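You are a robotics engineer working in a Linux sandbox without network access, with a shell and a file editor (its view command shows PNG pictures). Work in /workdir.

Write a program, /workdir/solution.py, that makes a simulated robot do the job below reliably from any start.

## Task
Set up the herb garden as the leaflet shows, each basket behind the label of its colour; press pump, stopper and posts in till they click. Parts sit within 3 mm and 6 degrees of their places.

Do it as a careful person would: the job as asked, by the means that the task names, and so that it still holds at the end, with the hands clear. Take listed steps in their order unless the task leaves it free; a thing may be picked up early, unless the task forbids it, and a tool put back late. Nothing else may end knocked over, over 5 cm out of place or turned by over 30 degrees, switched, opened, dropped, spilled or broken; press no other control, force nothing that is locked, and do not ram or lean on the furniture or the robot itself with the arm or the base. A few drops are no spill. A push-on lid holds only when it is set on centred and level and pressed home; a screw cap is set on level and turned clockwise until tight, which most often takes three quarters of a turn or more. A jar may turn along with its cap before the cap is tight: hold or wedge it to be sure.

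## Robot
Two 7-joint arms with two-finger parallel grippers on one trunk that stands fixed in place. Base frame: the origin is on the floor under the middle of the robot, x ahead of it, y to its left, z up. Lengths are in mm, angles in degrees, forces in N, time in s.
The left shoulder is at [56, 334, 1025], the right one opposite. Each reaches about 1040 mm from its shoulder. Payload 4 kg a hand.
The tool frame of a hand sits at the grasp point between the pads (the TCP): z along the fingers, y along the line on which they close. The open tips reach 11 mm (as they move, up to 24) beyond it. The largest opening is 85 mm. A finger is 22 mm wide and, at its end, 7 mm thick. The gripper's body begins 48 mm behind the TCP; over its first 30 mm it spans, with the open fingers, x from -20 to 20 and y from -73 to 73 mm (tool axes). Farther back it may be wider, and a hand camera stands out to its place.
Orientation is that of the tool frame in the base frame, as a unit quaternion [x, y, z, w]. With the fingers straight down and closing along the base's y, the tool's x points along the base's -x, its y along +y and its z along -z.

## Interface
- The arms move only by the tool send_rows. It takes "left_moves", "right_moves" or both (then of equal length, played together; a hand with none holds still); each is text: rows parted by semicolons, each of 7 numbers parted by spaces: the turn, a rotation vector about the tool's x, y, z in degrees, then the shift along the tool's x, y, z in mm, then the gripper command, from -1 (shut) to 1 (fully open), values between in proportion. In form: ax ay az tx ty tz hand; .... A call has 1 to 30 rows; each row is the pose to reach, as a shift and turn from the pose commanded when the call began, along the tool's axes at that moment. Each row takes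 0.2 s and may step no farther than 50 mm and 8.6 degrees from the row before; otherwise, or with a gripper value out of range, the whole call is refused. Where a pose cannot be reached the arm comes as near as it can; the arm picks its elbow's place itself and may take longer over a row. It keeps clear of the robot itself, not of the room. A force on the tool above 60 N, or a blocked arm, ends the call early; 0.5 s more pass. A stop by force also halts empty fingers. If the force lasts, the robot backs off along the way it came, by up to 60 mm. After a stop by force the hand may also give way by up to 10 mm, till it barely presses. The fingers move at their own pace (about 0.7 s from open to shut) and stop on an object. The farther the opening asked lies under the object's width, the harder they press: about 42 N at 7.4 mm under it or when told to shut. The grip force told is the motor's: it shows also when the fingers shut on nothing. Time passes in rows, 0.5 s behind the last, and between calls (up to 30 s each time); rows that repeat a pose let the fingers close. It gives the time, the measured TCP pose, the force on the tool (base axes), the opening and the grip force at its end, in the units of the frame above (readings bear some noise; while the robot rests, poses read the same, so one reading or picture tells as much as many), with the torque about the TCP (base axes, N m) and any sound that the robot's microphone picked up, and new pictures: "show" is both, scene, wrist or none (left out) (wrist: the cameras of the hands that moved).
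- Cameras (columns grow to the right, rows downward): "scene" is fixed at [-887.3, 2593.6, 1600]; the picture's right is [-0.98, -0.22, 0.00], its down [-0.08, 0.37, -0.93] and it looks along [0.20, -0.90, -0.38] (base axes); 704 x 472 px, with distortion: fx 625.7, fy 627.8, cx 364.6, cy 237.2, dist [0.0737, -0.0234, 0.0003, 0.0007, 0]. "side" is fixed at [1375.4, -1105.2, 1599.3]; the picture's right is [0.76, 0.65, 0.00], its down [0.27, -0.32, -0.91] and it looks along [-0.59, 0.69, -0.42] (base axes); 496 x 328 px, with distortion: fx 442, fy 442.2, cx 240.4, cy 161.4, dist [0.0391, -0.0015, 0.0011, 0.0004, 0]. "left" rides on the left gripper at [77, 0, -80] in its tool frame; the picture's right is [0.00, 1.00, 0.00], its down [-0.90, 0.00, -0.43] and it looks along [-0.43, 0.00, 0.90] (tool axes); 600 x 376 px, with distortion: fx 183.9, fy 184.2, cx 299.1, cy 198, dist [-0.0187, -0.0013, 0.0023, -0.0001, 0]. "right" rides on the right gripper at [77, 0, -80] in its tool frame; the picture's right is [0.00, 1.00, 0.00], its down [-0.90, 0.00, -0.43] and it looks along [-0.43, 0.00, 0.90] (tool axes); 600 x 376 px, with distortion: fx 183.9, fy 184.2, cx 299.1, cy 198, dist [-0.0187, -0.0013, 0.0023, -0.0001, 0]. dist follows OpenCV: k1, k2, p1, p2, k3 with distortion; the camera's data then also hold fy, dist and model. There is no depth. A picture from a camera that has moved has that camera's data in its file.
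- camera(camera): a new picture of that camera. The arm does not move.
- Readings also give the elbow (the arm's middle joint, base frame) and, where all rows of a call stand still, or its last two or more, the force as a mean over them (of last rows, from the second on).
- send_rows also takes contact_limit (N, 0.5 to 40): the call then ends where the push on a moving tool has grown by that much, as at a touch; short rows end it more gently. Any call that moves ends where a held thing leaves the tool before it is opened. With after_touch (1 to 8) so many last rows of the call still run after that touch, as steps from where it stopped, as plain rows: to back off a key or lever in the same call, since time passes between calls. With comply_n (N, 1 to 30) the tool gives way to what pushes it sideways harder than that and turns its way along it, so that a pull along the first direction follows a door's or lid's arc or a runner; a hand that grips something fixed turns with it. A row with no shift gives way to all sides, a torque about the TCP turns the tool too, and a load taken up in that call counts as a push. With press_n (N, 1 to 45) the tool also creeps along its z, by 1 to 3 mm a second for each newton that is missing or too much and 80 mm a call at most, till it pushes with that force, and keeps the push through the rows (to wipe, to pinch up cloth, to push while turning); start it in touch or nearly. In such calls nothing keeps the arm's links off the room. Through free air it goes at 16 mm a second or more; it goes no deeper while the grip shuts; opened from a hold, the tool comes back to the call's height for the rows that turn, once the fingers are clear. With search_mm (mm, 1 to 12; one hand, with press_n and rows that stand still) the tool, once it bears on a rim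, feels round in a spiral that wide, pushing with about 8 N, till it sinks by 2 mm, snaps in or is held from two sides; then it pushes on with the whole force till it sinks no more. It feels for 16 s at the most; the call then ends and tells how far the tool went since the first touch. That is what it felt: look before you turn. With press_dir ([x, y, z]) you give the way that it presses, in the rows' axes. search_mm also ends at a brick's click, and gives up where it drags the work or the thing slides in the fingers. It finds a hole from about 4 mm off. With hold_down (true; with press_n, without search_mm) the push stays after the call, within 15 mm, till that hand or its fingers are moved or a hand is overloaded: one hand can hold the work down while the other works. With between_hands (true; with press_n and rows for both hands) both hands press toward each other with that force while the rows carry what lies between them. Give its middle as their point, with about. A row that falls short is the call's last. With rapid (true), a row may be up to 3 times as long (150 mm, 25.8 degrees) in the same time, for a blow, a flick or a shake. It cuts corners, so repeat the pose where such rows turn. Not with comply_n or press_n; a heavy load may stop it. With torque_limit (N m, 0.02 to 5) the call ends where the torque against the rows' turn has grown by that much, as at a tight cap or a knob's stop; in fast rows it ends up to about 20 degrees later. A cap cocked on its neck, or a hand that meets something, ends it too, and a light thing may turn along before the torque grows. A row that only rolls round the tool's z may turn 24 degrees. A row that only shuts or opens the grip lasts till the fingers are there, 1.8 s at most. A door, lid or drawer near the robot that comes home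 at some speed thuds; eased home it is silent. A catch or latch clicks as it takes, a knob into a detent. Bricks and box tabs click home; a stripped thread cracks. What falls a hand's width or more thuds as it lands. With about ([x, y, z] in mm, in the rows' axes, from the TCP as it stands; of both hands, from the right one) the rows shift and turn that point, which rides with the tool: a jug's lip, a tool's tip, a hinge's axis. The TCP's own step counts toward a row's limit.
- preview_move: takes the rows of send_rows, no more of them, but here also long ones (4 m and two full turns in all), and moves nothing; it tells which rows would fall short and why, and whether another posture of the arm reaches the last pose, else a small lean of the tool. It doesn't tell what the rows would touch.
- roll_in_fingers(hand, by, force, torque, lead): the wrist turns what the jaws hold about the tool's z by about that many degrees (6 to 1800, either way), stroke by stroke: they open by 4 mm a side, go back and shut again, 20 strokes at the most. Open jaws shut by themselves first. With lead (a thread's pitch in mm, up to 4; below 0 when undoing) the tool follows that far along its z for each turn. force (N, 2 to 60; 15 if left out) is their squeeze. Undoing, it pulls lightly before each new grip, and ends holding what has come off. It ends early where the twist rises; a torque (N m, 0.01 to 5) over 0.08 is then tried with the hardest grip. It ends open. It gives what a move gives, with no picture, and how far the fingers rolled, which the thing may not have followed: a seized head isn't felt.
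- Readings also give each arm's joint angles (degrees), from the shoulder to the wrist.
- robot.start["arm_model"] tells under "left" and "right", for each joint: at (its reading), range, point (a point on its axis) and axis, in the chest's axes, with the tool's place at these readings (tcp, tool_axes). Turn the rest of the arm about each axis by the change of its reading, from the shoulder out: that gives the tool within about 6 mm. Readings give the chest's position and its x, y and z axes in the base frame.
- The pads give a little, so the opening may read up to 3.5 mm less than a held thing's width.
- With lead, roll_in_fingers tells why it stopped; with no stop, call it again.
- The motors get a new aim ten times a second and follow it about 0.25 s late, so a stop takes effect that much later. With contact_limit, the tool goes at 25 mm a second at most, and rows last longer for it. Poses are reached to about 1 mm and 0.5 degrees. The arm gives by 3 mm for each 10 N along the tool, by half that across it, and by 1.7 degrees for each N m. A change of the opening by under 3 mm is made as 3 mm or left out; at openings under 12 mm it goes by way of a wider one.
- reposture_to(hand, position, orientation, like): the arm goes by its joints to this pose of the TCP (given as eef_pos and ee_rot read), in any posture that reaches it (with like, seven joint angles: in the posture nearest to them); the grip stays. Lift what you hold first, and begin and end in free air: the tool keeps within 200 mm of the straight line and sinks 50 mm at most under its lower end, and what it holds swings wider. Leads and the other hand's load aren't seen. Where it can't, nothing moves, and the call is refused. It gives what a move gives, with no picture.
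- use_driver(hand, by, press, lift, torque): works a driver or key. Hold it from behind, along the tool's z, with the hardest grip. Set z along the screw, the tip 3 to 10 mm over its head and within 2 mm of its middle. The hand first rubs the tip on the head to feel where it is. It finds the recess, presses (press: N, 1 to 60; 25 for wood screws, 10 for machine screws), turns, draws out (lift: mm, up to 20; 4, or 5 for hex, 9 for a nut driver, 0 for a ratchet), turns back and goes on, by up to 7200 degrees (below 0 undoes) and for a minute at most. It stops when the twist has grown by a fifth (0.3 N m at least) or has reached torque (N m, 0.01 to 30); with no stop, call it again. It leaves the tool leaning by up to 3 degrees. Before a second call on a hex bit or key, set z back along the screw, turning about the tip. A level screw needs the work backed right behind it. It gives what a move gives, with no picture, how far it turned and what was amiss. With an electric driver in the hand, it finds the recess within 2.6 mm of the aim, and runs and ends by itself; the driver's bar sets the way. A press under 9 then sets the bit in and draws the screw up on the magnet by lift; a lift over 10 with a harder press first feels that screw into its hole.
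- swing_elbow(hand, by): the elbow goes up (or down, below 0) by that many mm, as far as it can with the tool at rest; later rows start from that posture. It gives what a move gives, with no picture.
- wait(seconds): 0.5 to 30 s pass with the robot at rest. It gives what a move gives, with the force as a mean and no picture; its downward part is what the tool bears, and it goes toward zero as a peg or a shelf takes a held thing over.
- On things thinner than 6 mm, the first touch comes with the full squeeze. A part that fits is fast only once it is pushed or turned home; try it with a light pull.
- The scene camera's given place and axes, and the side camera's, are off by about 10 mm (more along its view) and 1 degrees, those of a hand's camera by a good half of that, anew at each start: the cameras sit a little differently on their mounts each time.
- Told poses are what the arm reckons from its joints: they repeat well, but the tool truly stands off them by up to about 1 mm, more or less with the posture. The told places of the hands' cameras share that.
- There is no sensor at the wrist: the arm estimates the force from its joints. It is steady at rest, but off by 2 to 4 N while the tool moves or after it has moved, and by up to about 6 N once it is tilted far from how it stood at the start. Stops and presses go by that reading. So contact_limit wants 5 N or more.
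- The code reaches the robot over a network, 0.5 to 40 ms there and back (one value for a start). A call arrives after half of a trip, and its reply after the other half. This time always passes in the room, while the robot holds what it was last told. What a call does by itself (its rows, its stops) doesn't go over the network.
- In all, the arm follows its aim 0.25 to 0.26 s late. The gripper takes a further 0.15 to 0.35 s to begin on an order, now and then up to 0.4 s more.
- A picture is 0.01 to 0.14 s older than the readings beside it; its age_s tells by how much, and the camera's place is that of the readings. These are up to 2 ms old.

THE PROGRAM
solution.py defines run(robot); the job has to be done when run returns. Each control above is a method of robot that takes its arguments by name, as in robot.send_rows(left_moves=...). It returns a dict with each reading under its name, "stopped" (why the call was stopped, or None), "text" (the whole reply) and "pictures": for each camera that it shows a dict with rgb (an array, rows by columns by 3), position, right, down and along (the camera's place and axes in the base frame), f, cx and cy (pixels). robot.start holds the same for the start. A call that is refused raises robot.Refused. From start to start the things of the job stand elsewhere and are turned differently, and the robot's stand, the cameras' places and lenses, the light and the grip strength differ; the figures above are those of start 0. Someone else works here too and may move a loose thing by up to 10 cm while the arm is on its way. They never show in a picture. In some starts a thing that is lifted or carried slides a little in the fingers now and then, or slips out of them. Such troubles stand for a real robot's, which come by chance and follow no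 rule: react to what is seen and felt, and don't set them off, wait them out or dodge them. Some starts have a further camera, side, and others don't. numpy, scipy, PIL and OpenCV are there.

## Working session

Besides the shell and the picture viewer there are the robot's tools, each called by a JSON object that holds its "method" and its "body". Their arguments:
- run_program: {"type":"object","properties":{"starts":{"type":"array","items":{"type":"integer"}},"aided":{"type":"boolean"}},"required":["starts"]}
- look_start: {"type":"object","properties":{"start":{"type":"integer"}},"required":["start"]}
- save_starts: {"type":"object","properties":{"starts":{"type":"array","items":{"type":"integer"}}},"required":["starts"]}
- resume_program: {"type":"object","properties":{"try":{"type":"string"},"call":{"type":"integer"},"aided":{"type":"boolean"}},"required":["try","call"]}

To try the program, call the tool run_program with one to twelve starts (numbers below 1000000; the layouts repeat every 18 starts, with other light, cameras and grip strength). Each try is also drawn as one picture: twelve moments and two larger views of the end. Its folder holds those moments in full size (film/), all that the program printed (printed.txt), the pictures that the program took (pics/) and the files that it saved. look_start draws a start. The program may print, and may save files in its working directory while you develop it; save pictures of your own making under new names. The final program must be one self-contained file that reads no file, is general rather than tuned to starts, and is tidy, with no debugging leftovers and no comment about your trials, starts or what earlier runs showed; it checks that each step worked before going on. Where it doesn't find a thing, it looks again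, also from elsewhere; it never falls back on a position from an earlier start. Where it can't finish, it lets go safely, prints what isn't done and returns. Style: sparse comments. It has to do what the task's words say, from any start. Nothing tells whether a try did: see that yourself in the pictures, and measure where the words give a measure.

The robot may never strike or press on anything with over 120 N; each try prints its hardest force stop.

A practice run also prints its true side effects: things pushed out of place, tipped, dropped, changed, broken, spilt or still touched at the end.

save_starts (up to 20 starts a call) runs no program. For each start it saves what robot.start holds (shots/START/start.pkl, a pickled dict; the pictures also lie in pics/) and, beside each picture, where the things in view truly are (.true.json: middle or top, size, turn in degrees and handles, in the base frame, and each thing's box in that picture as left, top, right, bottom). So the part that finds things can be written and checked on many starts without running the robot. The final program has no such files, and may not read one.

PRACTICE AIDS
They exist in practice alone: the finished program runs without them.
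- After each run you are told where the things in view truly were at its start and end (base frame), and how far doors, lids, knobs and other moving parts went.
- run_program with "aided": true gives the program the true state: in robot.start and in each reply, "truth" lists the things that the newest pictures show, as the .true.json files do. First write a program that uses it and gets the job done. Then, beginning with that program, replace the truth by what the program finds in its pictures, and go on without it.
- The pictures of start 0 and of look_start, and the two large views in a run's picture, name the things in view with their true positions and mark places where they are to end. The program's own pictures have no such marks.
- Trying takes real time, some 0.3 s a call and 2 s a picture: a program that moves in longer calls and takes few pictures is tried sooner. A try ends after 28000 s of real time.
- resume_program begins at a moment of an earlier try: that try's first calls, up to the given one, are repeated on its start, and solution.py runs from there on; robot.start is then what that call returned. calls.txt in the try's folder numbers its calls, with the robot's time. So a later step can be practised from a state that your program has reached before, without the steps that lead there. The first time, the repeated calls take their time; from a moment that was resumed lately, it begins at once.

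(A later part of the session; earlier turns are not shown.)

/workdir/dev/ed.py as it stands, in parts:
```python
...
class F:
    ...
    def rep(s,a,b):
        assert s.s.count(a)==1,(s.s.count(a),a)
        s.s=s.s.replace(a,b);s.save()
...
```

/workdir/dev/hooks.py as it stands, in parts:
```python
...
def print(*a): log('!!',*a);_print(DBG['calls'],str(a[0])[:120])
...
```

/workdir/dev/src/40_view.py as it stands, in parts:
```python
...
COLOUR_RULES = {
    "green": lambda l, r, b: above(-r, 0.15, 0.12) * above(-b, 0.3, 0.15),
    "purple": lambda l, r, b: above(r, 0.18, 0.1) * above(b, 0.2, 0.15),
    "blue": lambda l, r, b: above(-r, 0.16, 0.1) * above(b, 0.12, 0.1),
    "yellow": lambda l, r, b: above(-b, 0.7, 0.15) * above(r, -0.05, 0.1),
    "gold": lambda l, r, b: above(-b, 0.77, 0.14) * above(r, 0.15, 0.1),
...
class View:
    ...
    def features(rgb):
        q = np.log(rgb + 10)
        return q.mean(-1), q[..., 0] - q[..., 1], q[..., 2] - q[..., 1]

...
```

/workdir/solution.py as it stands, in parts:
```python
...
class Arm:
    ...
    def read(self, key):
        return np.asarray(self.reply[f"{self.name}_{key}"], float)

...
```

```bash
cd /workdir/dev; cat hooks.py; cat build.py; cat dv.py; cat t_stock.py; cat t_31.py
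```

```text
import pickle, time, traceback
np.set_printoptions(suppress=True, precision=1, linewidth=250)
KIND={'garden tank':'tank','water pump':'pump','grow deck':'deck','filler stopper':'stopper','basil basket':'basket','thyme basket':'basket','dill basket':'basket','peat plug':'plug','clear dome':'dome','lamp post':'post','light bar':'bar','garden board':'board'}
DBG=dict(calls=0,pics=[],truth=[],t0=time.time(),job=None)
_print=print;LOG=open('log.txt','w')
def log(*a): _print('[%d p%d %ds]'%(DBG['calls'],len(DBG['pics']),time.time()-DBG['t0']),*a,flush=True,file=LOG)
def print(*a): log('!!',*a);_print(DBG['calls'],str(a[0])[:120])
def terr(part):
    c=[t for t in DBG['truth'] if KIND.get(t['name'])==part.kind]
    if not c or part.T is None: return ''
    t=min(c,key=lambda t:norm(part.centre-t['centre']))
    return 'err%s tilt %.0f/%d'%(part.centre-t['centre'],angle(part.T[:3,2],Z),t['tilt'])+('' if part.kind in ROUND else ' yaw %.1f/%d'%(np.degrees(np.arctan2(-part.T[0,1],part.T[1,1]))-90,t['yaw']))
class Spy:
    def __init__(s,r): s.r=r;s.start=r.start;s.Refused=r.Refused
    def __getattr__(s,n):
        def call(**k):
            DBG['calls']+=1
            try: rep=getattr(s.r,n)(**k)
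            except s.Refused as e: log('REFUSED',n,e);raise
            if n=='camera':
                DBG['truth']=rep.get('truth') or [];DBG['last']=dict(rep['pictures'][k['camera']],hand=k['camera'],truth=DBG['truth'],call=DBG['calls'])
            elif n=='preview_move':
                if 'short' in rep['text']: log('   preview',rep['text'][-170:])
            elif n=='reposture_to': log('   reposture',k['hand'],np.round(k['like']),'->',np.round(rep[k['hand']+'_joint angles']),rep['stopped'] or '')
            elif (rep.get('stopped') and ('contact_limit' not in k or 'passed its limit' in rep['stopped'] or 'left the' in rep['stopped'])) or rep.get('heard'): log('   stop',rep.get('stopped'),'heard',rep.get('heard'))
            return rep
        return call
def wrap(cls,name,after):
    f=getattr(cls,name)
    def g(*a,**k):
        r=f(*a,**k);after(r,*a);return r
    setattr(cls,name,g)
_refine=refine
def refine(*a,**k):
    r=_refine(*a,**k);DBG.setdefault('fits',[]).append(r);del DBG['fits'][:-12];return r
def sc(n=1): return ' '.join('%s %.2f/%d'%(f.kind,f.score,f.count) for f in DBG['fits'][-n:])
def onview(v,arm):
    j=DBG['job'];c=DBG['last'];c['jpg']=cv2.imencode('.png',c.pop('rgb'))[1]
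    c.update(width=v.opening,mount=arm.mount,gain=arm.gain,tag=traceback.extract_stack()[-3].name,parts=[(p.kind,p.colour,p.T) for p in j.others()],held=j.held and (j.held.kind,j.held.colour,j.grasp))
    DBG['pics'].append(c)
def dsc(h,T): return 'tilt%d tw%d d%d'%(angle(T[:3,2],-Z)*np.sign(T[2,0]+.01),twist_of(h,T)[0],norm(wrist_of(h,T)))
def rel(p): return to_local(p.base.T,p.T[:3,3]) if p.placed else 'NOT PLACED'
wrap(Arm,'view',onview)
wrap(Arm,'feel_down',lambda r,a,T,*_:log('   down left %.1f xy'%r,(a.pose[:3,3]-T[:3,3])[:2],'load',a.load,'w %.1f'%a.opening,'STOP' if a.reply['stopped'] else ''))
def stockerr(j):
    T={(t['name'],tuple(t['centre'])):t for c in DBG['pics'][-16:] for t in c['truth']}.values();out=[]
    for p in j.others(j.board):
        e=[norm(p.centre-t['centre']) for t in T if KIND.get(t['name'])==p.kind]
        if e and min(e)>4: out.append('OFF %s %s %.0f'%(p.name,p.centre,min(e)))
    return out
def onsend(r,a,*_):
    if traceback.extract_stack()[-3].name=='press': log('   bear',a.load,a.pose[:3,3],a.command[:3,3]-a.pose[:3,3],np.round(a.read('wrist_torque')*100),(r or '')[30:70])
wrap(Arm,'send',onsend)
wrap(Arm,'press',lambda r,a,*_:log('   eased',r,a.load,a.pose[:3,3]))
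def thand(p,v):
    c=[t for t in DBG['truth'] if KIND.get(t['name'])==p.kind]
    if not c: return ''
    t=min(c,key=lambda t:norm(p.centre-t['centre']))
    return 'TRUE%s tilt %d/%.0f'%((vec(*t['centre'])-p.centre)@v.tool[:3,:3],t['tilt'],angle(p.T[:3,2],Z))
wrap(Arm,'grip',lambda r,a,o:log('    grip %.1f: %.1f f %.1f'%(o,a.opening,a.read('grip_force'))) if traceback.extract_stack()[-3].name=='pinch' and a.aim<DBG.get('aim',99) and not DBG.update(aim=a.aim) else DBG.update(aim=a.aim))
wrap(Job,'take_stock',lambda r,j,v:log('stock',[p.name+' LOST' for p in j.parts if p.T is None],stockerr(j),'steps left',len(j.steps()),{h:(a.mount,a.gain,a.blind) for h,a in j.arms.items()} if j.surveys==1 else ''))
wrap(Job,'inspect',lambda r,j,a,p:log('INSPECT',p.name,a,p.centre,terr(p),sc()))
wrap(Job,'pick',lambda r,j,a,p,l:log('  picked c%.0f'%l.cost,dsc(a.name,l.pick),'last' if l.last else 'STAGE','w %.1f/%.1f f %.1f'%(a.opening,l.width,a.read('grip_force')),np.round(a.read('joint angles')).astype(int),sc()))
def onhand(r,j,v):
    d=inverse(v.tool)@r.T;e=inverse(j.grasp);F=DBG['fits']
    log('  inhand',to_world(d,r.shape.centre)-to_world(e,r.shape.centre),rotvec_of(d[:3,:3]@e[:3,:3].T),'%.2f'%F[-4].score,'SLID %.2f'%r.score if any(r is f for f in F[-3:]) else '',thand(j.held.at(v.tool@e),v))
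wrap(Job,'in_hand',onhand)
wrap(Job,'aim_over',lambda r,j,a,l,s:log('  over',dsc(a.name,r),np.round(a.read('joint angles')).astype(int),*((sc(1+(s.base.kind!='tank')+(s.base.kind=='basket')),terr(s.base)) if l.last else ())))
def onconf(r,j,a,p,s,*_):
    f=DBG['fits'][-1];g=s.base.T@s.seat
    log('  CONFIRM',p.name,p.placed,f.centre-p.at(g).centre,'mis %.1f'%misplacement(f,g),sc(),terr(f))
wrap(Job,'confirm',onconf)
_init=Job.__init__
def _i(j,r): _init(j,r);DBG['job']=j
Job.__init__=_i
ATTEMPTS=9
_run=run
def run(robot):
    try: _run(Spy(robot))
    finally:
        pickle.dump(DBG['pics'],open('pics.pkl','wb'));log('end cpu %.0f rss %d'%(time.process_time(),__import__('resource').getrusage(0).ru_maxrss//1024))
import glob,sys
src=''.join(open(f).read() for f in sorted(glob.glob('/workdir/dev/src/[0-9]*.py')))
open('/workdir/dev/sol.py','w').write(src)
if len(sys.argv)>1:
    extra=''.join('\n\n'+open(f).read() for f in sys.argv[1:] if f!='final')
    open('/workdir/solution.py','w').write(src+extra)
import sys,os,pickle,glob,time;sys.path.insert(0,'/workdir/dev')
os.system('python /workdir/dev/build.py')
from sol import *
import sol
from PIL import Image
np.set_printoptions(suppress=True,linewidth=170,precision=2)
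_L,_X,_k=pickle.load(open('/workdir/tmp/fing3.pkl','rb'));CAL=dict(zip(_k,_X))
def mkview(c,s,hand=None,w=None):
    v=View(c,hand or c['hand'],w or c['width']);v.truth=c.get('truth');v.tag=c.get('tag')
    if (s,v.hand) in CAL: v.mount(CAL[s,v.hand])
    return v
def views(run,s): return [mkview(c,s) for c in pickle.load(open(f'/workdir/runs/{run:03d}_start{s}/views.pkl','rb'))]
KIND={'garden tank':'tank','water pump':'pump','grow deck':'deck','filler stopper':'stopper','basil basket':'basket','thyme basket':'basket','dill basket':'basket','peat plug':'plug','clear dome':'dome','lamp post':'post','light bar':'bar','garden board':'board'}
COL={'basil basket':'green','thyme basket':'purple','dill basket':'yellow'}
def tpose(t):
    k=KIND[t['name']];R=turn(Z*(t['yaw']+90));c=vec(*t['centre'])
    if k=='board': return pose((c[0],c[1],720),R)
    if k=='pump' and 80<t['tilt']<100: R=R@turn(-90*Y)
    T=pose(c-R@SHAPES[k].centre,R)
    if t['tilt']==0: T[2,3]=t['foot_top_z'][0]
    return T
def stack(ims,out=None,ax=0):
    o=1-ax;w=max(i.shape[o] for i in ims);pad=lambda i:[(0,3),(0,w-i.shape[1]),(0,0)] if ax==0 else [(0,w-i.shape[0]),(0,3),(0,0)]
    im=np.concatenate([np.pad(i,pad(i)) for i in ims],ax)
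    if out: Image.fromarray(im).save(out)
    return im
def grid(ims,cols,out='/workdir/tmp/a.png'): return stack([stack(ims[i:i+cols],None,1) for i in range(0,len(ims),cols)],out)
def crop(v,uv,half,size,dots=(),gam=.7,text=''):
    S=size/(2*half);g=(np.arange(size)+.5)/S-half
    mx,my=np.meshgrid((uv[0]+g).astype(np.float32),(uv[1]+g).astype(np.float32))
    im=cv2.remap(v.rgb,mx,my,cv2.INTER_CUBIC);im=np.ascontiguousarray((255*(im/255)**gam).astype(np.uint8))
    for pts,col in dots:
        for p in pts:
            q=((p-uv+half)*S-.5)
            if abs(q).max()<5000: cv2.circle(im,(int(q[0]*16),int(q[1]*16)),16,col,-1,cv2.LINE_AA,4)
    if text: cv2.putText(im,text,(2,12),0,.42,(255,0,0))
    return im
def overlay(v,kind,T,size=300,text='',step=None):
    sh=SHAPES[kind];P,t,o=own_edges(sh,to_local(T,v.eye),step or max(2.5,sh.radius/15));P=to_world(T,P);k=~v.behind_fingers(P)
    uv=v.project(P);h=v.project(to_world(T,sh.hull));c=(h.min(0)+h.max(0))/2
    return crop(v,c,min(np.ptp(h,axis=0).max()*.6+3,300),size,[(uv[k&(o!=0)],(255,0,0)),(uv[k&(o==0)],(0,255,255))],text=text)
def overlay(v,kind,T,size=300,text='',step=None,others=()):
    sh=SHAPES[kind];P,t,o,_=own_edges(sh,to_local(T,v.eye),step or max(2.5,sh.radius/15));P=to_world(T,P);k=v.sees(P,others)
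    uv=v.project(P);h=v.project(to_world(T,sh.hull));c=(h.min(0)+h.max(0))/2
    return crop(v,c,min(np.ptp(h,axis=0).max()*.6+3,300),size,[(uv[k&(o!=0)],(255,0,0)),(uv[k&(o==0)],(0,255,255))],text=text)
def scene(V):
    tr={}
    for v in V:
        for t in v.truth or []: tr[(t['name'],tuple(t['centre']))]=t
    out=[]
    for t in tr.values():
        if t['name'] in KIND:
            p=Part(KIND[t['name']],COL.get(t['name']),tpose(t));p.truth=t;out.append(p)
    return out
def balance(V,S=None):
    for h in HANDS:
        W=[v for v in V if v.hand==h]
        if W:
            g=board_gain(W)
            for v in W: v.gain=g;v.maps={}
SURV=[(9,s) for s in(0,1,3,4,7,8,11,13,15,17)]
def pics(run,s):
    out=[]
    C=pickle.load(open(f'/workdir/runs/{run:03d}_start{s}/pics.pkl','rb'));last={c['hand']:c for c in C}
    for c in C:
        c['mount'],c['gain']=last[c['hand']]['mount'],last[c['hand']]['gain']
        c['rgb']=cv2.imdecode(c['jpg'],1);v=View(c,c['hand'],c['width']);v.mount(c['mount']);v.gain=c['gain']
        v.truth,v.tag,v.call=c['truth'],c['tag'],c['call'];v.parts=[Part(*p) for p in c['parts']]
        v.held=c['held'] and Part(c['held'][0],c['held'][1],v.tool@inverse(c['held'][2]));out.append(v)
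    return out
import json,resource
def rss(): return resource.getrusage(resource.RUSAGE_SELF).ru_maxrss//1024
def raw(run,s,n=None):
    """views of a run from its pics folder (open fingers assumed), calibrated on the first 16"""
    out=[]
    for f in sorted(glob.glob(f'/workdir/runs/{run:03d}_start{s}/pics/*t.png'),key=lambda f:int(os.path.basename(f).split('_')[0])):
        if os.path.basename(f).startswith('000'): continue
        c=json.load(open(f[:-3]+'json'));c['rgb']=np.array(Image.open(f));v=View(c,'left' if 'left' in f else 'right',85.2);v.file=f;v.truth=None;out.append(v)
        if len(out)==n: break
    for h in HANDS:
        own=[v for v in out[:16] if v.hand==h];m,g=mount_error(own),board_gain(own)
        for v in out:
            if v.hand==h: v.mount(m);v.gain=g
    return out
class R0: 
    start={f'{h}_{k}':v for h in HANDS for k,v in (('eef_pos',[0,0,0]),('ee_rot',[0,0,0,1]))}
from dv import *
class R: 
    start={f'{h}_{k}':v for h in HANDS for k,v in (('eef_pos',[0,0,0]),('ee_rot',[0,0,0,1]))}
def test(V,name):
    S=scene(V);j=Job(R);j.surveys=1;t=time.time();j.take_stock(V);out=[];sc=[]
    for r in j.parts:
        if r.T is None: out.append(r.name+' LOST');continue
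        if r.kind=='board': continue
        p=min([p for p in S if p.kind==r.kind and p.colour==r.colour],key=lambda p:norm(p.centre-r.centre))
        f=refine(r,V,j.others(r),freedom((.1,.1,.1),(.1,.1,.1)),(.7,));sc.append('%s%.0f/%.0f'%(r.kind[:2],100*f.score,support_gap(r,j.others(r))))
        if norm(r.centre-p.centre)>3.5 or abs(angle(r.T[:3,2],Z)-p.truth['tilt'])>5 or r.kind in('deck','tank') and misplacement(r,p.T)>4: out.append('%s %s tilt %.0f/%d'%(r.name,r.centre-p.centre,angle(r.T[:3,2],Z),p.truth['tilt']))
    print(name,'%.0fs'%(time.time()-t),' '.join(sc),out,flush=True)
    pickle.dump([(p.kind,p.colour,p.T) for p in j.others()],open(f'/workdir/tmp/det{int(name.split(":")[1])%18}.pkl','wb'))
for a in sys.argv[1:]:
    run,s=map(int,a.split(':'))
    if run==9: V=views(9,s);balance(V)
    else: V=pics(run,s)[:16]
    test(V,a)
from dv import *
print(rss())
V=raw(31,31,16);print(len(V),rss(),V[0].likeness('brown').dtype,V[0].likeness('black').dtype)
j=Job(R0);j.surveys=1
_find=sol.find
def find2(part,vol,known,*a):
    r=rss();f=_find(part,vol,known,*a);print(part.name,r,rss(),end='; ');return f
sol.find=find2
j.take_stock(V[:16]);print(rss(),[p.name for p in j.parts if p.T is None])
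```

```bash
cd /workdir/dev; cat ed.py; python - <<'E'
from ed import F
f=F('40');f.rep('''self.likenesses[colour] = COLOUR_RULES[colour](*self.features(self.smooth * np.float32(self.gain)))''','''self.likenesses[colour] = np.float32(COLOUR_RULES[colour](*self.features(self.smooth * np.float32(self.gain))))''')
E
sed -i 's/v.maps={}/v.likenesses={}/' dv.py; grep -n "likenesses\[colour\] =" src/40*; (python t_stock.py 9:1 9:17 32:28 > /tmp/a.txt 2>&1 &) ; sleep 4; python t_stock.py 9:11 9:13 32:15; sleep 5; cat /tmp/a.txt
```

```text
import glob
class F:
    def __init__(s,n): s.p=n if '.' in n else glob.glob('/workdir/dev/src/%s*'%n)[0];s.s=open(s.p).read()
    def rep(s,a,b):
        assert s.s.count(a)==1,(s.s.count(a),a)
        s.s=s.s.replace(a,b);s.save()
    def span(s,a,b,new):
        assert s.s.count(a)==1,(s.s.count(a),a)
        i=s.s.index(a);j=s.s.index(b,i) if b else len(s.s)
        s.s=s.s[:i]+new+s.s[j:];s.save()
    def save(s): open(s.p,'w').write(s.s)
139:            self.likenesses[colour] = np.float32(COLOUR_RULES[colour](*self.features(self.smooth * np.float32(self.gain))))
9:11 39s ta63/-0 de55/-0 ba64/-1 ba66/-1 ba63/-1 ba64/-0 pu58/-1 st68/-1 pl81/-0 pl73/0 pl77/-0 do57/-2 do54/-3 do66/-2 po62/0 po57/-0 []
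9:13 35s ta62/-0 de60/-0 ba75/-1 ba67/-0 ba68/-0 ba67/0 pu66/-0 st73/-0 pl81/1 pl74/1 pl70/-0 do65/-0 do64/0 do60/-0 po53/1 po50/1 []
32:15 40s ta64/-0 de59/-1 ba73/-1 ba68/-1 ba67/-0 ba66/-0 pu60/0 st74/-1 pl75/0 pl78/-0 pl81/1 do71/-1 do67/-0 do62/-2 po59/0 po54/0 []
9:1 37s ta63/-0 de62/-0 ba77/-1 ba64/-0 ba67/-0 ba63/-0 pu71/0 st80/-1 pl83/1 pl76/0 pl81/1 do71/-1 do81/-0 do60/-1 po52/0 po51/0 []
9:17 36s ta55/1 de50/-0 ba64/-2 ba54/0 ba56/0 ba55/1 pu51/0 st61/-0 pl66/1 pl70/0 pl63/1 do53/-1 do52/0 do49/-1 po50/0 po46/1 []
32:28 39s ta56/1 de61/1 ba59/1 ba61/0 ba64/0 ba60/1 pu59/0 st74/-0 pl77/1 pl70/1 pl68/2 do61/-0 do55/-0 do54/-0 po59/0 po56/1 []
```

```bash
cd /workdir/dev; python build.py hooks.py; python -c "
import ast;ast.parse(open('/workdir/solution.py').read());print('ok')"; free -m; df -h /workdir | tail -1; du -sh /workdir/runs
```

```text
ok
               total        used        free      shared  buff/cache   available
Mem:            3984         357        3323          13         532        3627
Swap:              0           0           0
/dev/vda        252G  4.1G   78G   5% /
2.3G	/workdir/runs
```

{"method": "run_program", "body": {"starts": [23,27,47,34,74,28], "aided": true}}

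```text
start 23: the program ran to its end; ended at 743 s after 600 calls; force stops 0; side effects: none; picture: runs/033_start23/film.png
truly, at the start (base frame, mm): grow deck middle [695.0, 361.0, 746.0], turned -72.0 degrees; basil basket middle [765.0, -275.0, 756.0], turned -90.0 degrees; peat plug middle [853.0, -167.0, 743.0], turned 1.0 degrees; clear dome middle [600.0, 61.0, 747.0], turned -2.0 degrees; thyme basket middle [765.0, -347.0, 756.0], turned -90.0 degrees; peat plug middle [685.0, -213.0, 756.0], turned -118.0 degrees; clear dome middle [617.0, -279.0, 747.0], turned 162.0 degrees; dill basket middle [765.0, -203.0, 756.0], turned -90.0 degrees; peat plug middle [613.0, -348.0, 755.0], turned 169.0 degrees; clear dome middle [620.0, -410.0, 747.0], turned 88.0 degrees; light bar middle [570.0, 255.0, 740.0], turned -90.0 degrees; water pump middle [531.0, 83.0, 745.0], turned -140.0 degrees; filler stopper middle [657.0, 64.0, 743.0], turned 164.0 degrees; lamp post middle [760.0, -413.0, 801.0], turned -90.0 degrees; lamp post middle [685.0, -413.0, 801.0], turned -90.0 degrees; garden board middle [670.0, -15.0, 735.0], turned -90.0 degrees
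truly, at the end (base frame, mm): grow deck middle [755.0, -14.0, 804.0], turned -90.0 degrees; basil basket middle [741.0, 50.0, 789.0], turned -76.0 degrees; peat plug middle [742.0, -78.0, 792.0], turned 30.0 degrees; clear dome middle [742.0, 50.0, 819.0], turned -16.0 degrees; thyme basket middle [741.0, -15.0, 789.0], turned -44.0 degrees; peat plug middle [741.0, -15.0, 792.0], turned -101.0 degrees; clear dome middle [742.0, -15.0, 819.0], turned -153.0 degrees; dill basket middle [742.0, -77.0, 789.0], turned -106.0 degrees; peat plug middle [741.0, 51.0, 792.0], turned -161.0 degrees; clear dome middle [743.0, -77.0, 819.0], turned 178.0 degrees; light bar middle [755.0, -15.0, 908.0], turned -90.0 degrees; water pump middle [777.0, -15.0, 756.0], turned 90.0 degrees; filler stopper middle [784.0, -78.0, 807.0], turned 164.0 degrees; lamp post middle [754.0, -134.0, 848.0], turned -75.0 degrees; lamp post middle [754.0, 104.0, 848.0], turned -60.0 degrees
600 The herb garden is set up.

start 27: the program ran to its end; ended at 814 s after 632 calls; force stops 0; side effects: none; picture: runs/033_start27/film.png
truly, at the start (base frame, mm): grow deck middle [785.0, 379.0, 746.0], turned -171.0 degrees; basil basket middle [765.0, -225.0, 756.0], turned -90.0 degrees; peat plug middle [856.0, -120.0, 743.0], turned -49.0 degrees; clear dome middle [532.0, -132.0, 747.0], turned 105.0 degrees; thyme basket middle [765.0, -297.0, 756.0], turned -90.0 degrees; peat plug middle [646.0, -218.0, 755.0], turned 58.0 degrees; clear dome middle [657.0, -421.0, 735.0], turned 61.0 degrees; dill basket middle [765.0, -153.0, 756.0], turned -90.0 degrees; peat plug middle [751.0, -432.0, 743.0], turned -76.0 degrees; clear dome middle [619.0, -345.0,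 747.0], turned -177.0 degrees; light bar middle [558.0, 368.0, 740.0], turned 94.0 degrees; water pump middle [612.0, 135.0, 745.0], turned -80.0 degrees; filler stopper middle [542.0, 127.0, 743.0], turned -115.0 degrees; lamp post middle [760.0, -363.0, 801.0], turned -90.0 degrees; lamp post middle [685.0, -363.0, 801.0], turned -90.0 degrees; garden board middle [670.0, 35.0, 735.0], turned -90.0 degrees
truly, at the end (base frame, mm): grow deck middle [755.0, 34.0, 804.0], turned -90.0 degrees; basil basket middle [742.0, 97.0, 789.0], turned -75.0 degrees; peat plug middle [742.0, -30.0, 792.0], turned -32.0 degrees; clear dome middle [742.0, 97.0, 819.0], turned 73.0 degrees; thyme basket middle [741.0, 35.0, 789.0], turned -30.0 degrees; peat plug middle [741.0, 98.0, 792.0], turned 75.0 degrees; clear dome middle [742.0, -30.0, 819.0], turned 31.0 degrees; dill basket middle [742.0, -30.0, 789.0], turned -104.0 degrees; peat plug middle [741.0, 34.0, 792.0], turned -78.0 degrees; clear dome middle [741.0, 36.0, 819.0], turned -161.0 degrees; light bar middle [755.0, 35.0, 908.0], turned 90.0 degrees; water pump middle [777.0, 35.0, 756.0], turned 89.0 degrees; filler stopper middle [784.0, -30.0, 807.0], turned -145.0 degrees; lamp post middle [754.0, 154.0, 848.0], turned -60.0 degrees; lamp post middle [754.0, -84.0, 848.0], turned -75.0 degrees
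632 The herb garden is set up.

start 47: the program ran to its end; ended at 921 s after 713 calls; force stops 0; side effects: none; picture: runs/033_start47/film.png
truly, at the start (base frame, mm): grow deck middle [737.0, 197.0, 746.0], turned -92.0 degrees; basil basket middle [765.0, -325.0, 756.0], turned -90.0 degrees; peat plug middle [652.0, -284.0, 755.0], turned 50.0 degrees; clear dome middle [519.0, -159.0, 743.0], turned -70.0 degrees; thyme basket middle [765.0, -397.0, 756.0], turned -90.0 degrees; peat plug middle [850.0, -296.0, 743.0], turned -118.0 degrees; clear dome middle [634.0, -505.0, 744.0], turned -170.0 degrees; dill basket middle [765.0, -253.0, 756.0], turned -90.0 degrees; peat plug middle [705.0, -426.0, 755.0], turned -116.0 degrees; clear dome middle [723.0, -523.0, 735.0], turned 38.0 degrees; light bar middle [570.0, 205.0, 740.0], turned -90.0 degrees; water pump middle [632.0, 304.0, 745.0], turned -139.0 degrees; filler stopper middle [555.0, 37.0, 743.0], turned 49.0 degrees; lamp post middle [760.0, -463.0, 801.0], turned -90.0 degrees; lamp post middle [685.0, -463.0, 801.0], turned -90.0 degrees; garden board middle [670.0, -65.0, 735.0], turned -90.0 degrees
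truly, at the end (base frame, mm): grow deck middle [754.0, -65.0, 804.0], turned -89.0 degrees; basil basket middle [740.0, -1.0, 789.0], turned -60.0 degrees; peat plug middle [741.0, -1.0, 792.0], turned 81.0 degrees; clear dome middle [740.0, -66.0, 819.0], turned -98.0 degrees; thyme basket middle [740.0, -65.0, 789.0], turned -45.0 degrees; peat plug middle [740.0, -65.0, 792.0], turned -103.0 degrees; clear dome middle [740.0, -1.0, 819.0], turned -80.0 degrees; dill basket middle [741.0, -129.0, 789.0], turned -91.0 degrees; peat plug middle [741.0, -128.0, 792.0], turned -29.0 degrees; clear dome middle [741.0, -128.0, 819.0], turned 179.0 degrees; light bar middle [754.0, -65.0, 908.0], turned -90.0 degrees; filler stopper middle [784.0, -129.0, 807.0], turned 34.0 degrees; lamp post middle [754.0, -184.0, 848.0], turned -61.0 degrees; lamp post middle [754.0, 54.0, 848.0], turned -46.0 degrees
98 pump: it has left the fingers
713 The herb garden is set up.

start 34: the program ran to its end; ended at 855 s after 661 calls; force stops 0; side effects: none; picture: runs/033_start34/film.png
truly, at the start (base frame, mm): grow deck middle [739.0, 418.0, 746.0], turned -92.0 degrees; basil basket middle [765.0, -175.0, 756.0], turned -90.0 degrees; peat plug middle [841.0, -141.0, 743.0], turned 43.0 degrees; clear dome middle [521.0, -77.0, 744.0], turned 57.0 degrees; thyme basket middle [765.0, -247.0, 756.0], turned -90.0 degrees; peat plug middle [672.0, -155.0, 755.0], turned 94.0 degrees; clear dome middle [685.0, -237.0, 747.0], turned -105.0 degrees; dill basket middle [743.0, -96.0, 756.0], turned -175.0 degrees; peat plug middle [596.0, -356.0, 743.0], turned 80.0 degrees; clear dome middle [595.0, -275.0, 747.0], turned -90.0 degrees; light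 bar middle [570.0, 355.0, 740.0], turned -90.0 degrees; water pump middle [539.0, 145.0, 745.0], turned -5.0 degrees; filler stopper middle [574.0, 30.0, 743.0], turned -93.0 degrees; lamp post middle [760.0, -313.0, 801.0], turned -90.0 degrees; lamp post middle [685.0, -313.0, 801.0], turned -90.0 degrees; garden board middle [670.0, 85.0, 735.0], turned -90.0 degrees
truly, at the end (base frame, mm): grow deck middle [755.0, 85.0, 804.0], turned -90.0 degrees; basil basket middle [741.0, 149.0, 789.0], turned -75.0 degrees; peat plug middle [741.0, 86.0, 792.0], turned 75.0 degrees; clear dome middle [743.0, 20.0, 819.0], turned 20.0 degrees; thyme basket middle [741.0, 86.0, 789.0], turned -30.0 degrees; peat plug middle [742.0, 149.0, 792.0], turned 110.0 degrees; clear dome middle [741.0, 86.0, 819.0], turned -46.0 degrees; dill basket middle [742.0, 20.0, 789.0], turned -179.0 degrees; peat plug middle [743.0, 20.0, 792.0], turned 111.0 degrees; clear dome middle [742.0, 149.0, 819.0], turned -90.0 degrees; light bar middle [754.0, 84.0, 908.0], turned 90.0 degrees; water pump middle [777.0, 85.0, 756.0], turned 90.0 degrees; filler stopper middle [784.0, 21.0, 807.0], turned -108.0 degrees; lamp post middle [754.0, 204.0, 848.0], turned -46.0 degrees; lamp post middle [754.0, -34.0, 848.0], turned -60.0 degrees
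661 The herb garden is set up.

start 74: the program ran to its end; ended at 1114 s after 836 calls; force stops 0; side effects: none; picture: runs/033_start74/film.png
truly, at the start (base frame, mm): grow deck middle [740.0, 365.0, 746.0], turned -90.0 degrees; basil basket middle [757.0, -166.0, 756.0], turned -170.0 degrees; peat plug middle [863.0, 113.0, 743.0], turned 2.0 degrees; clear dome middle [582.0, 7.0, 747.0], turned 169.0 degrees; thyme basket middle [765.0, -247.0, 756.0], turned -90.0 degrees; peat plug middle [685.0, -175.0, 755.0], turned -90.0 degrees; clear dome middle [775.0, -384.0, 735.0], turned -16.0 degrees; dill basket middle [765.0, -103.0, 756.0], turned -90.0 degrees; peat plug middle [645.0, -365.0, 743.0], turned 162.0 degrees; clear dome middle [578.0, -293.0, 747.0], turned 134.0 degrees; light bar middle [567.0, 240.0, 740.0], turned -92.0 degrees; water pump middle [643.0, 441.0, 745.0], turned -147.0 degrees; filler stopper middle [640.0, 365.0, 743.0], turned -90.0 degrees; lamp post middle [760.0, -313.0, 801.0], turned -90.0 degrees; lamp post middle [685.0, -313.0, 801.0], turned -90.0 degrees
truly, at the end (base frame, mm): grow deck middle [755.0, 84.0, 804.0], turned -90.0 degrees; basil basket middle [757.0, -166.0, 756.0], turned -170.0 degrees; peat plug middle [863.0, 113.0, 743.0], turned 2.0 degrees; clear dome middle [583.0, 7.0, 747.0], turned 169.0 degrees; thyme basket middle [765.0, -247.0, 756.0], turned -90.0 degrees; peat plug middle [685.0, -175.0, 755.0], turned -90.0 degrees; clear dome middle [775.0, -384.0, 735.0], turned -16.0 degrees; dill basket middle [765.0, -103.0, 756.0], turned -90.0 degrees; peat plug middle [645.0, -365.0, 743.0], turned 162.0 degrees; clear dome middle [578.0, -293.0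, 747.0], turned 134.0 degrees; light bar middle [567.0, 240.0, 740.0], turned -92.0 degrees; water pump middle [777.0, 85.0, 756.0], turned -90.0 degrees; filler stopper middle [621.0, -39.0, 743.0], turned -106.0 degrees; lamp post middle [760.0, -313.0, 801.0], turned -90.0 degrees; lamp post middle [685.0, -313.0, 801.0], turned -90.0 degrees
239 pump: the pump does not go in
509 stopper: the stopper cannot be set down as it is held
678 stopper: no stopper can be reached
834 stopper: no stopper can be reached
836 Not done: stopper, green basket, purple basket, yellow basket, plug, plug, plug, dome, dome, dome, post, post, bar

start 28: the program ran to its end; ended at 818 s after 642 calls; force stops 0; side effects: none; picture: runs/033_start28/film.png
truly, at the start (base frame, mm): grow deck middle [740.0, 315.0, 746.0], turned -90.0 degrees; basil basket middle [765.0, -225.0, 756.0], turned -90.0 degrees; peat plug middle [822.0, -150.0, 743.0], turned 25.0 degrees; clear dome middle [581.0, 100.0, 747.0], turned -62.0 degrees; thyme basket middle [765.0, -297.0, 756.0], turned -90.0 degrees; peat plug middle [654.0, -195.0, 755.0], turned -177.0 degrees; clear dome middle [595.0, -245.0, 747.0], turned -90.0 degrees; dill basket middle [765.0, -153.0, 756.0], turned -90.0 degrees; peat plug middle [613.0, -413.0, 743.0], turned 168.0 degrees; clear dome middle [595.0, -325.0, 747.0], turned -90.0 degrees; light bar middle [570.0, 305.0, 740.0], turned -90.0 degrees; water pump middle [648.0, 324.0, 745.0], turned 175.0 degrees; filler stopper middle [654.0, 371.0, 743.0], turned -177.0 degrees; lamp post middle [760.0, -363.0, 801.0], turned -90.0 degrees; lamp post middle [685.0, -363.0, 801.0], turned -90.0 degrees
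truly, at the end (base frame, mm): grow deck middle [755.0, 35.0, 804.0], turned -90.0 degrees; basil basket middle [742.0, 99.0, 789.0], turned -75.0 degrees; peat plug middle [741.0, -29.0, 792.0], turned 24.0 degrees; clear dome middle [742.0, 99.0, 819.0], turned -62.0 degrees; thyme basket middle [741.0, 35.0, 789.0], turned -30.0 degrees; peat plug middle [742.0, 98.0, 792.0], turned -160.0 degrees; clear dome middle [742.0, 34.0, 819.0], turned -90.0 degrees; dill basket middle [742.0, -29.0, 789.0], turned -90.0 degrees; peat plug middle [741.0, 35.0, 792.0], turned -156.0 degrees; clear dome middle [743.0, -29.0, 819.0], turned -30.0 degrees; light bar middle [754.0, 35.0, 908.0], turned -90.0 degrees; water pump middle [777.0, 35.0, 756.0], turned 90.0 degrees; filler stopper middle [784.0, -29.0, 807.0], turned 168.0 degrees; lamp post middle [754.0, 154.0, 848.0], turned -60.0 degrees; lamp post middle [754.0, -84.0, 848.0], turned -75.0 degrees
362 dome: the dome is not where it was
642 The herb garden is set up.
```

```bash
cd /workdir; cut -c1-220 runs/033_start74/log.txt | head -230
```

```text
[3 p0 14s]    reposture left [-50.  30. -35.  90.  35.  55.  17.] -> [-73.  16. -49.  94.   6.  61.  25.] 
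[6 p0 28s]    reposture right [-50.  30. -35.  90.  35.  55.  17.] -> [-73.  16. -49.  94.   6.  61.  24.] 
[56 p16 194s] stock ['dome LOST', 'dome LOST', 'dome LOST'] ['OFF pump [645.5 435.9 750.1] 8'] steps left 15 {'left': (array([ 6.7,  2.5, -6.1,  0.2,  0.2,  0.2]), array([0.9, 0.9, 0.9]), np.False_), 'right': (array([ 1.
[108 p32 294s] stock ['dome LOST', 'dome LOST', 'dome LOST'] ['OFF pump [645.7 436.2 750. ] 7'] steps left 15 
[160 p48 388s] stock ['dome LOST', 'dome LOST', 'dome LOST'] ['OFF pump [645.7 436.2 749.6] 7'] steps left 15 
[168 p50 418s] INSPECT pump left [644.8 436.4 748.6] err[ 1.8 -4.6  3.6] tilt 0/90 yaw 32.7/-147 pump 0.51/191
[173 p51 428s]    down left -0.5 xy [ 0.1 -0.1] load [-1.3  1.   0. ] w 60.5 
[175 p51 432s]   picked c13 tilt20 tw-77 d565 last w 40.0/40.0 f 39.2 [-46  66 -52  80  38  48  51] pump 0.61/105
[178 p52 441s]   inhand [-0.  -0.1 -0. ] [-0. -1. -0.] 0.59  TRUE[-5.  -0.5  1.4] tilt 90/0
[178 p52 441s]   over tilt20 tw22 d658 [ 14  61 -22  50  33  56 -37] tank 0.56/325 err[-1.1 -0.4 -0.6] tilt 0/0 yaw -90.0/-90
[181 p52 451s]    down left 8.0 xy [ 0.6 -0.3] load [-1.4  0.4 -0.2] w 40.0 STOP
[184 p52 459s]    down left 3.6 xy [ 0.5 -0.3] load [-2.5 -0.4  5.9] w 40.0 
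[185 p52 462s]    bear [-5.5  2.2 11.2] [774.3  84.1 773.9] [-0.4  0.  -8. ] [ -5.  13. -11.] 
[186 p52 464s]    bear [-3.8  0.5 14.1] [774.4  84.1 773.8] [ -2.3   0.7 -11.9] [ 32.  12. -21.] 
[187 p52 467s]    bear [-2.9  2.2 17.9] [774.4  84.1 773.6] [ -3.9   1.  -14.8] [  2.  16. -11.] 
[188 p52 469s]    bear [-0.7 -0.6 18.1] [774.5  84.3 773.3] [ -5.2   1.4 -16.7] [ 33.  11. -18.] 
[189 p52 471s]    bear [-2.1  2.9 21.4] [774.4  84.2 773.1] [ -5.8   1.5 -18.8] [-14.  10. -16.] 
[190 p52 473s]    bear [-0.6  0.  20.8] [774.3  84.2 772.9] [ -6.8   2.3 -20.8] [-16. -16. -21.] 
[191 p52 475s]    bear [-0.2 -0.6 22.5] [774.2  84.2 772.8] [ -7.5   2.5 -22.9] [ 13. -20. -19.] 
[192 p52 477s]    bear [-1.5  0.6 24.7] [774.2  84.1 772.8] [ -8.2   2.7 -25. ] [-21. -15.   0.] 
[193 p52 479s]    bear [-1.5  0.3 27.8] [774.2  84.1 772.7] [ -9.2   3.1 -26.9] [ 18.  10. -31.] 
[194 p52 481s]    bear [ 1.6 -0.3 27.7] [774.2  84.2 772.6] [-10.2   3.2 -28.9] [ -5.  -2. -18.] 
[195 p52 482s]    bear [-0.8  0.4 31.6] [774.1  84.2 772.4] [-10.4   3.4 -30.8] [28.  2. -4.] 
[196 p52 484s]    bear [ 0.1  0.5 33.3] [774.1  84.2 772.4] [-11.3   3.7 -33. ] [21. -1.  0.] 
[197 p52 488s]    stop stopped in row 1 (left hand): the arm was blocked; the commanded pose is now the measured one heard None
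[197 p52 488s]    bear [-3.3  1.2  4.7] [774.1  84.1 772.3] [0. 0. 0.] [  0.   8. -18.] the arm was blocked; the commanded pose 
[197 p52 488s]    eased False [-3.3  1.2  4.7] [774.1  84.1 772.3]
[201 p53 494s]   inhand [-0.9 -0.3 -0.7] [-0.1 -0.1 -0. ] 0.67  TRUE[-4.1 -0.2  0.1] tilt 87/0
[201 p53 494s]   over tilt21 tw22 d659 [ 14  60 -21  51  32  54 -37] tank 0.57/317 err[-0.9 -0.5 -0.8] tilt 0/0 yaw -90.0/-90
[204 p53 503s]    down left 8.3 xy [ 1.  -0.7] load [1.1 0.1 0.9] w 40.0 STOP
[207 p53 511s]    down left 7.9 xy [ 0.6 -0.1] load [ 1.5 -0.4  1.2] w 40.0 STOP
[210 p53 519s]    down left 8.3 xy [ 1.1 -0.6] load [-0.7  0.5  1. ] w 40.0 STOP
[213 p53 527s]    down left 8.1 xy [ 0.5 -0.3] load [-0.8 -0.2  0.7] w 40.0 STOP
[216 p53 535s]    down left 8.2 xy [1.  0.1] load [1.1 0.7 1.5] w 40.0 STOP
[220 p54 542s]   inhand [-0.2 -0.1 -0.1] [-0.1  0.5 -0.1] 0.63  TRUE[-3.   0.3  1.1] tilt 87/0
[220 p54 542s]   over tilt20 tw22 d661 [ 15  60 -19  51  31  54 -37] tank 0.58/316 err[-1.3 -0.5 -0.6] tilt 0/0 yaw -90.1/-90
[222 p54 547s]    down left 3.5 xy [-0.1  0.3] load [-2.6  1.   3.9] w 40.0 
[223 p54 549s]    bear [-5.4  2.   8.7] [775.7  84.2 773.2] [ 0.  -0.1 -7.9] [ -5.  -2. -24.] 
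[224 p54 551s]    bear [-4.4  1.9 11.6] [775.4  84.3 773. ] [ -1.3   0.3 -11.8] [-10.  -4. -23.] 
[225 p54 554s]    bear [-4.6  2.3 14.2] [775.3  84.3 772.9] [ -2.6   0.9 -14.9] [-17.  -9. -34.] 
[226 p54 556s]    bear [-5.3 -0.2 17.2] [775.2  84.4 772.8] [ -3.9   1.5 -16.9] [ 39. -20. -14.] 
[227 p54 558s]    bear [-2.7 -0.4 17.1] [774.9  84.  772.4] [ -5.3   2.  -18.6] [ 44. -41. -14.] 
[228 p54 560s]    bear [-3.8  1.9 21.4] [774.8  84.  772.2] [ -6.3   2.1 -20.8] [  0. -46.  -3.] 
[229 p54 562s]    bear [ 0.1 -1.4 21.4] [774.5  84.  772.1] [ -7.5   2.7 -22.9] [ 53. -45.  -6.] 
[230 p54 564s]    bear [-1.2 -0.2 24. ] [774.5  84.  772. ] [ -8.1   2.7 -24.9] [ 49. -45. -12.] 
[231 p54 566s]    bear [-0.8  0.2 25.6] [774.5  84.2 771.9] [ -9.    2.6 -26.9] [ 42. -44. -16.] 
[232 p54 568s]    bear [ 0.   0.6 27. ] [774.4  84.2 771.7] [ -9.8   2.9 -28.8] [ 19. -47. -26.] 
[233 p54 570s]    bear [-1.3  0.1 29.7] [774.3  84.2 771.6] [-10.3   3.2 -30.9] [ 34. -33.  -5.] 
[234 p54 571s]    bear [-0.9  0.4 31.9] [774.3  84.2 771.6] [-11.3   3.4 -33. ] [ 20. -20. -31.] 
[235 p54 574s]    stop stopped in row 1 (left hand): the arm was blocked; the commanded pose is now the measured one heard None
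[235 p54 574s]    bear [-2.6  0.4  2.9] [774.5  84.2 771.6] [0. 0. 0.] [  8.   2. -10.] the arm was blocked; the commanded pose 
[236 p54 584s]    stop stopped in row 14 (left hand): the arm was blocked; the commanded pose is now the measured one heard None
[236 p54 584s]    bear [-2.4  0.   2.1] [773.7  84.4 770.7] [0. 0. 0.] [13. -2. -6.]  the arm was blocked; the commanded pose
[237 p54 595s]    stop stopped in row 15 (left hand): the arm was blocked; the commanded pose is now the measured one heard None
[237 p54 595s]    bear [-2.2  0.2  2.9] [772.9  84.4 768.8] [0. 0. 0.] [12. -6. -1.]  the arm was blocked; the commanded pose
[238 p54 606s]    stop stopped in row 17 (left hand): the arm was blocked (hand on something outside); the commanded pose is now the measured one heard None
[238 p54 606s]    bear [-2.1  1.6  3.8] [772.3  84.2 767.1] [0. 0. 0.] [  4.  -1. -12.]  the arm was blocked (hand on something 
[238 p54 606s]    eased False [-2.1  1.6  3.8] [772.3  84.2 767.1]
[239 p54 609s] !! pump: the pump does not go in
[242 p55 616s]   inhand [-2.  -0.2  0.1] [ 0.  -6.9  0. ] 0.25 SLID 0.51 TRUE[-1.4 -0.1 -4.2] tilt 78/0
[244 p56 619s]   inhand [-0.1 -0.3 -0.1] [-0.  -0.6  0. ] 0.55  TRUE[-0.  -0.7 -3.9] tilt 85/0
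[244 p56 619s]   over tilt28 tw4 d476 [ 29  45  -8 100  42  10 -43]
[248 p56 632s]    down left 25.0 xy [ 1.9 -2. ] load [ -1.6  -0.6 -14. ] w 40.0 STOP
[306 p72 709s] stock ['dome LOST', 'dome LOST', 'dome LOST'] [] steps left 15 
[358 p88 804s] stock ['dome LOST', 'dome LOST', 'dome LOST'] [] steps left 15 
[410 p104 895s] stock ['dome LOST', 'dome LOST', 'dome LOST'] [] steps left 15 
[418 p106 923s] INSPECT pump left [603.5 -45.1 748.4] err[-1.5 -0.1 -1.6] tilt 0/0 yaw 26.5/-153 pump 0.67/190
[423 p107 932s]    down left -0.1 xy [ 0.4 -0.5] load [0.7 0.2 1.2] w 60.0 
[425 p107 938s]   picked c12 tilt20 tw-33 d575 last w 40.0/40.0 f 40.9 [  6  64 -47  78  48  39   2] pump 0.69/104
[428 p108 948s]   inhand [ 0. -0.  0.] [ 0.  -0.7  0. ] 0.72  TRUE[ 1.8 -0.8 -1.3] tilt 0/0
[428 p108 948s]   over tilt20 tw22 d660 [ 12  62 -30  49  41  58 -40] tank 0.55/312 err[-1.2 -0.5 -0.5] tilt 0/0 yaw -90.0/-90
[430 p108 955s]    stop stopped in row 4 (left hand): the force on the tool changed by as much as was asked; the commanded pose now lies on the row's line, as far along as the tool got heard snap
[431 p108 958s]    down left 3.2 xy [-0.1 -0.1] load [-1.9 -0.1  2.8] w 40.0 
[432 p108 962s]    eased True [ 0.6 -1.1 -3. ] [775.4  84.3 773.5]
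[441 p110 977s] INSPECT deck left [739.  364.2 746. ] err[-1.  -0.8 -0. ] tilt 0/0 yaw -90.1/-90 deck 0.57/1106
[446 p111 984s]    down left -0.2 xy [ 0.1 -0.3] load [ 1.   2.  -0.7] w 70.4 
[448 p111 989s]   picked c9 tilt20 tw-2 d607 last w 49.9/50.0 f 39.9 [-18  62 -31  69  42  39 -24] deck 0.55/408
[451 p112 999s]   inhand [-0.2 -0.2 -0.2] [-0.3 -0.5  0.4] 0.49  TRUE[ 1.3 -0.7 -0.8] tilt 0/0
[453 p113 1002s]   inhand [-0.1 -0.1 -0. ] [-0.  -0.1 -0.1] 0.58  TRUE[ 1.4 -0.3 -0.4] tilt 1/0
[453 p113 1002s]   over tilt20 tw22 d665 [ 12  61 -29  50  40  58 -41] tank 0.42/131 err[-8.  -0.7 -0.8] tilt 0/0 yaw -90.1/-90
[455 p113 1007s]    down left 5.4 xy [ 1.8 -0.1] load [2.7 1.  5.5] w 49.9 
[465 p115 1022s]   CONFIRM deck False [-6.   0.   3.5] mis 10.0 deck 0.61/1042 err[-1.  -0.6 -1.1] tilt 4/4 yaw -90.2/-90
[471 p117 1028s] INSPECT deck left [747.   84.4 807.1] err[-1.  -0.6 -0.9] tilt 4/4 yaw -90.2/-90 deck 0.45/1053
[476 p118 1034s]    down left 0.0 xy [ 0.  -0.2] load [ 1.9  1.4 -1.2] w 69.9 
[478 p118 1040s]   picked c9 tilt25 tw22 d639 last w 49.9/50.0 f 41.6 [ 12  60 -26  59  45  46 -48] deck 0.52/383
[481 p119 1045s]   inhand [-0.4  0.1 -0.3] [-0.2 -0.1 -0.4] 0.71  TRUE[ 1.3 -0.4  0. ] tilt 0/0
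[481 p119 1045s]   over tilt30 tw23 d625 [ 13  56 -23  64  47  42 -52] tank 0.71/132 err[-0.6 -0.9 -0.6] tilt 0/0 yaw -90.1/-90
[484 p119 1054s]    down left 4.3 xy [ 0.2 -0.4] load [-0.1  0.8  0.3] w 49.9 STOP
[493 p121 1067s]   CONFIRM deck True [ 0.9 -0.5 -0.3] mis 1.6 deck 0.60/990 err[-1.2 -0.3 -0.7] tilt 0/0 yaw -90.2/-90
[499 p123 1076s] INSPECT stopper left [638.9 364.  742.1] err[-1.1 -1.  -0.9] tilt 0/0 stopper 0.69/181
[504 p124 1084s]    down left -0.3 xy [0.  0.2] load [-0.4  1.8 -0.6] w 33.6 
[506 p124 1089s]   picked c12 tilt20 tw-3 d477 last w 14.7/14.0 f 43.3 [-20  48 -24 100  50  20 -39] stopper 0.76/105
[509 p125 1099s]   inhand [-2.3  0.   4.4] [0.  4.7 0. ] 0.32 SLID 0.49 TRUE[ 1.  -0.6 -1. ] tilt 0/0
[509 p125 1099s] !! stopper: the stopper cannot be set down as it is held
[512 p126 1106s]   inhand [-0.9 -0.3 -0.7] [-0.  -0.2 -0. ] 0.45  TRUE[ 4.4 -0.8 -5.7] tilt 5/0
[512 p126 1106s]   over tilt15 tw3 d545 [ 13  53 -37  84  47  42 -38]
[516 p126 1123s]    down left 26.2 xy [ 2.1 -2. ] load [ -1.2   3.7 -18.6] w 14.7 STOP
[574 p142 1224s] stock ['dome LOST', 'dome LOST', 'dome LOST'] [] steps left 13 
[626 p158 1324s] stock ['dome LOST', 'dome LOST', 'dome LOST'] [] steps left 13 
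[678 p174 1427s] stock ['dome LOST', 'dome LOST', 'dome LOST'] [] steps left 13 
[678 p174 1438s] !! stopper: no stopper can be reached
[730 p190 1542s] stock ['dome LOST', 'dome LOST', 'dome LOST'] [] steps left 13 
[782 p206 1637s] stock ['dome LOST', 'dome LOST', 'dome LOST'] [] steps left 13 
[834 p222 1730s] stock ['dome LOST', 'dome LOST', 'dome LOST'] [] steps left 13 
[834 p222 1741s] !! stopper: no stopper can be reached
[836 p222 1770s] !! Not done: stopper, green basket, purple basket, yellow basket, plug, plug, plug, dome, dome, dome, post, post, bar
[836 p222 1770s] end cpu 261 rss 533
```

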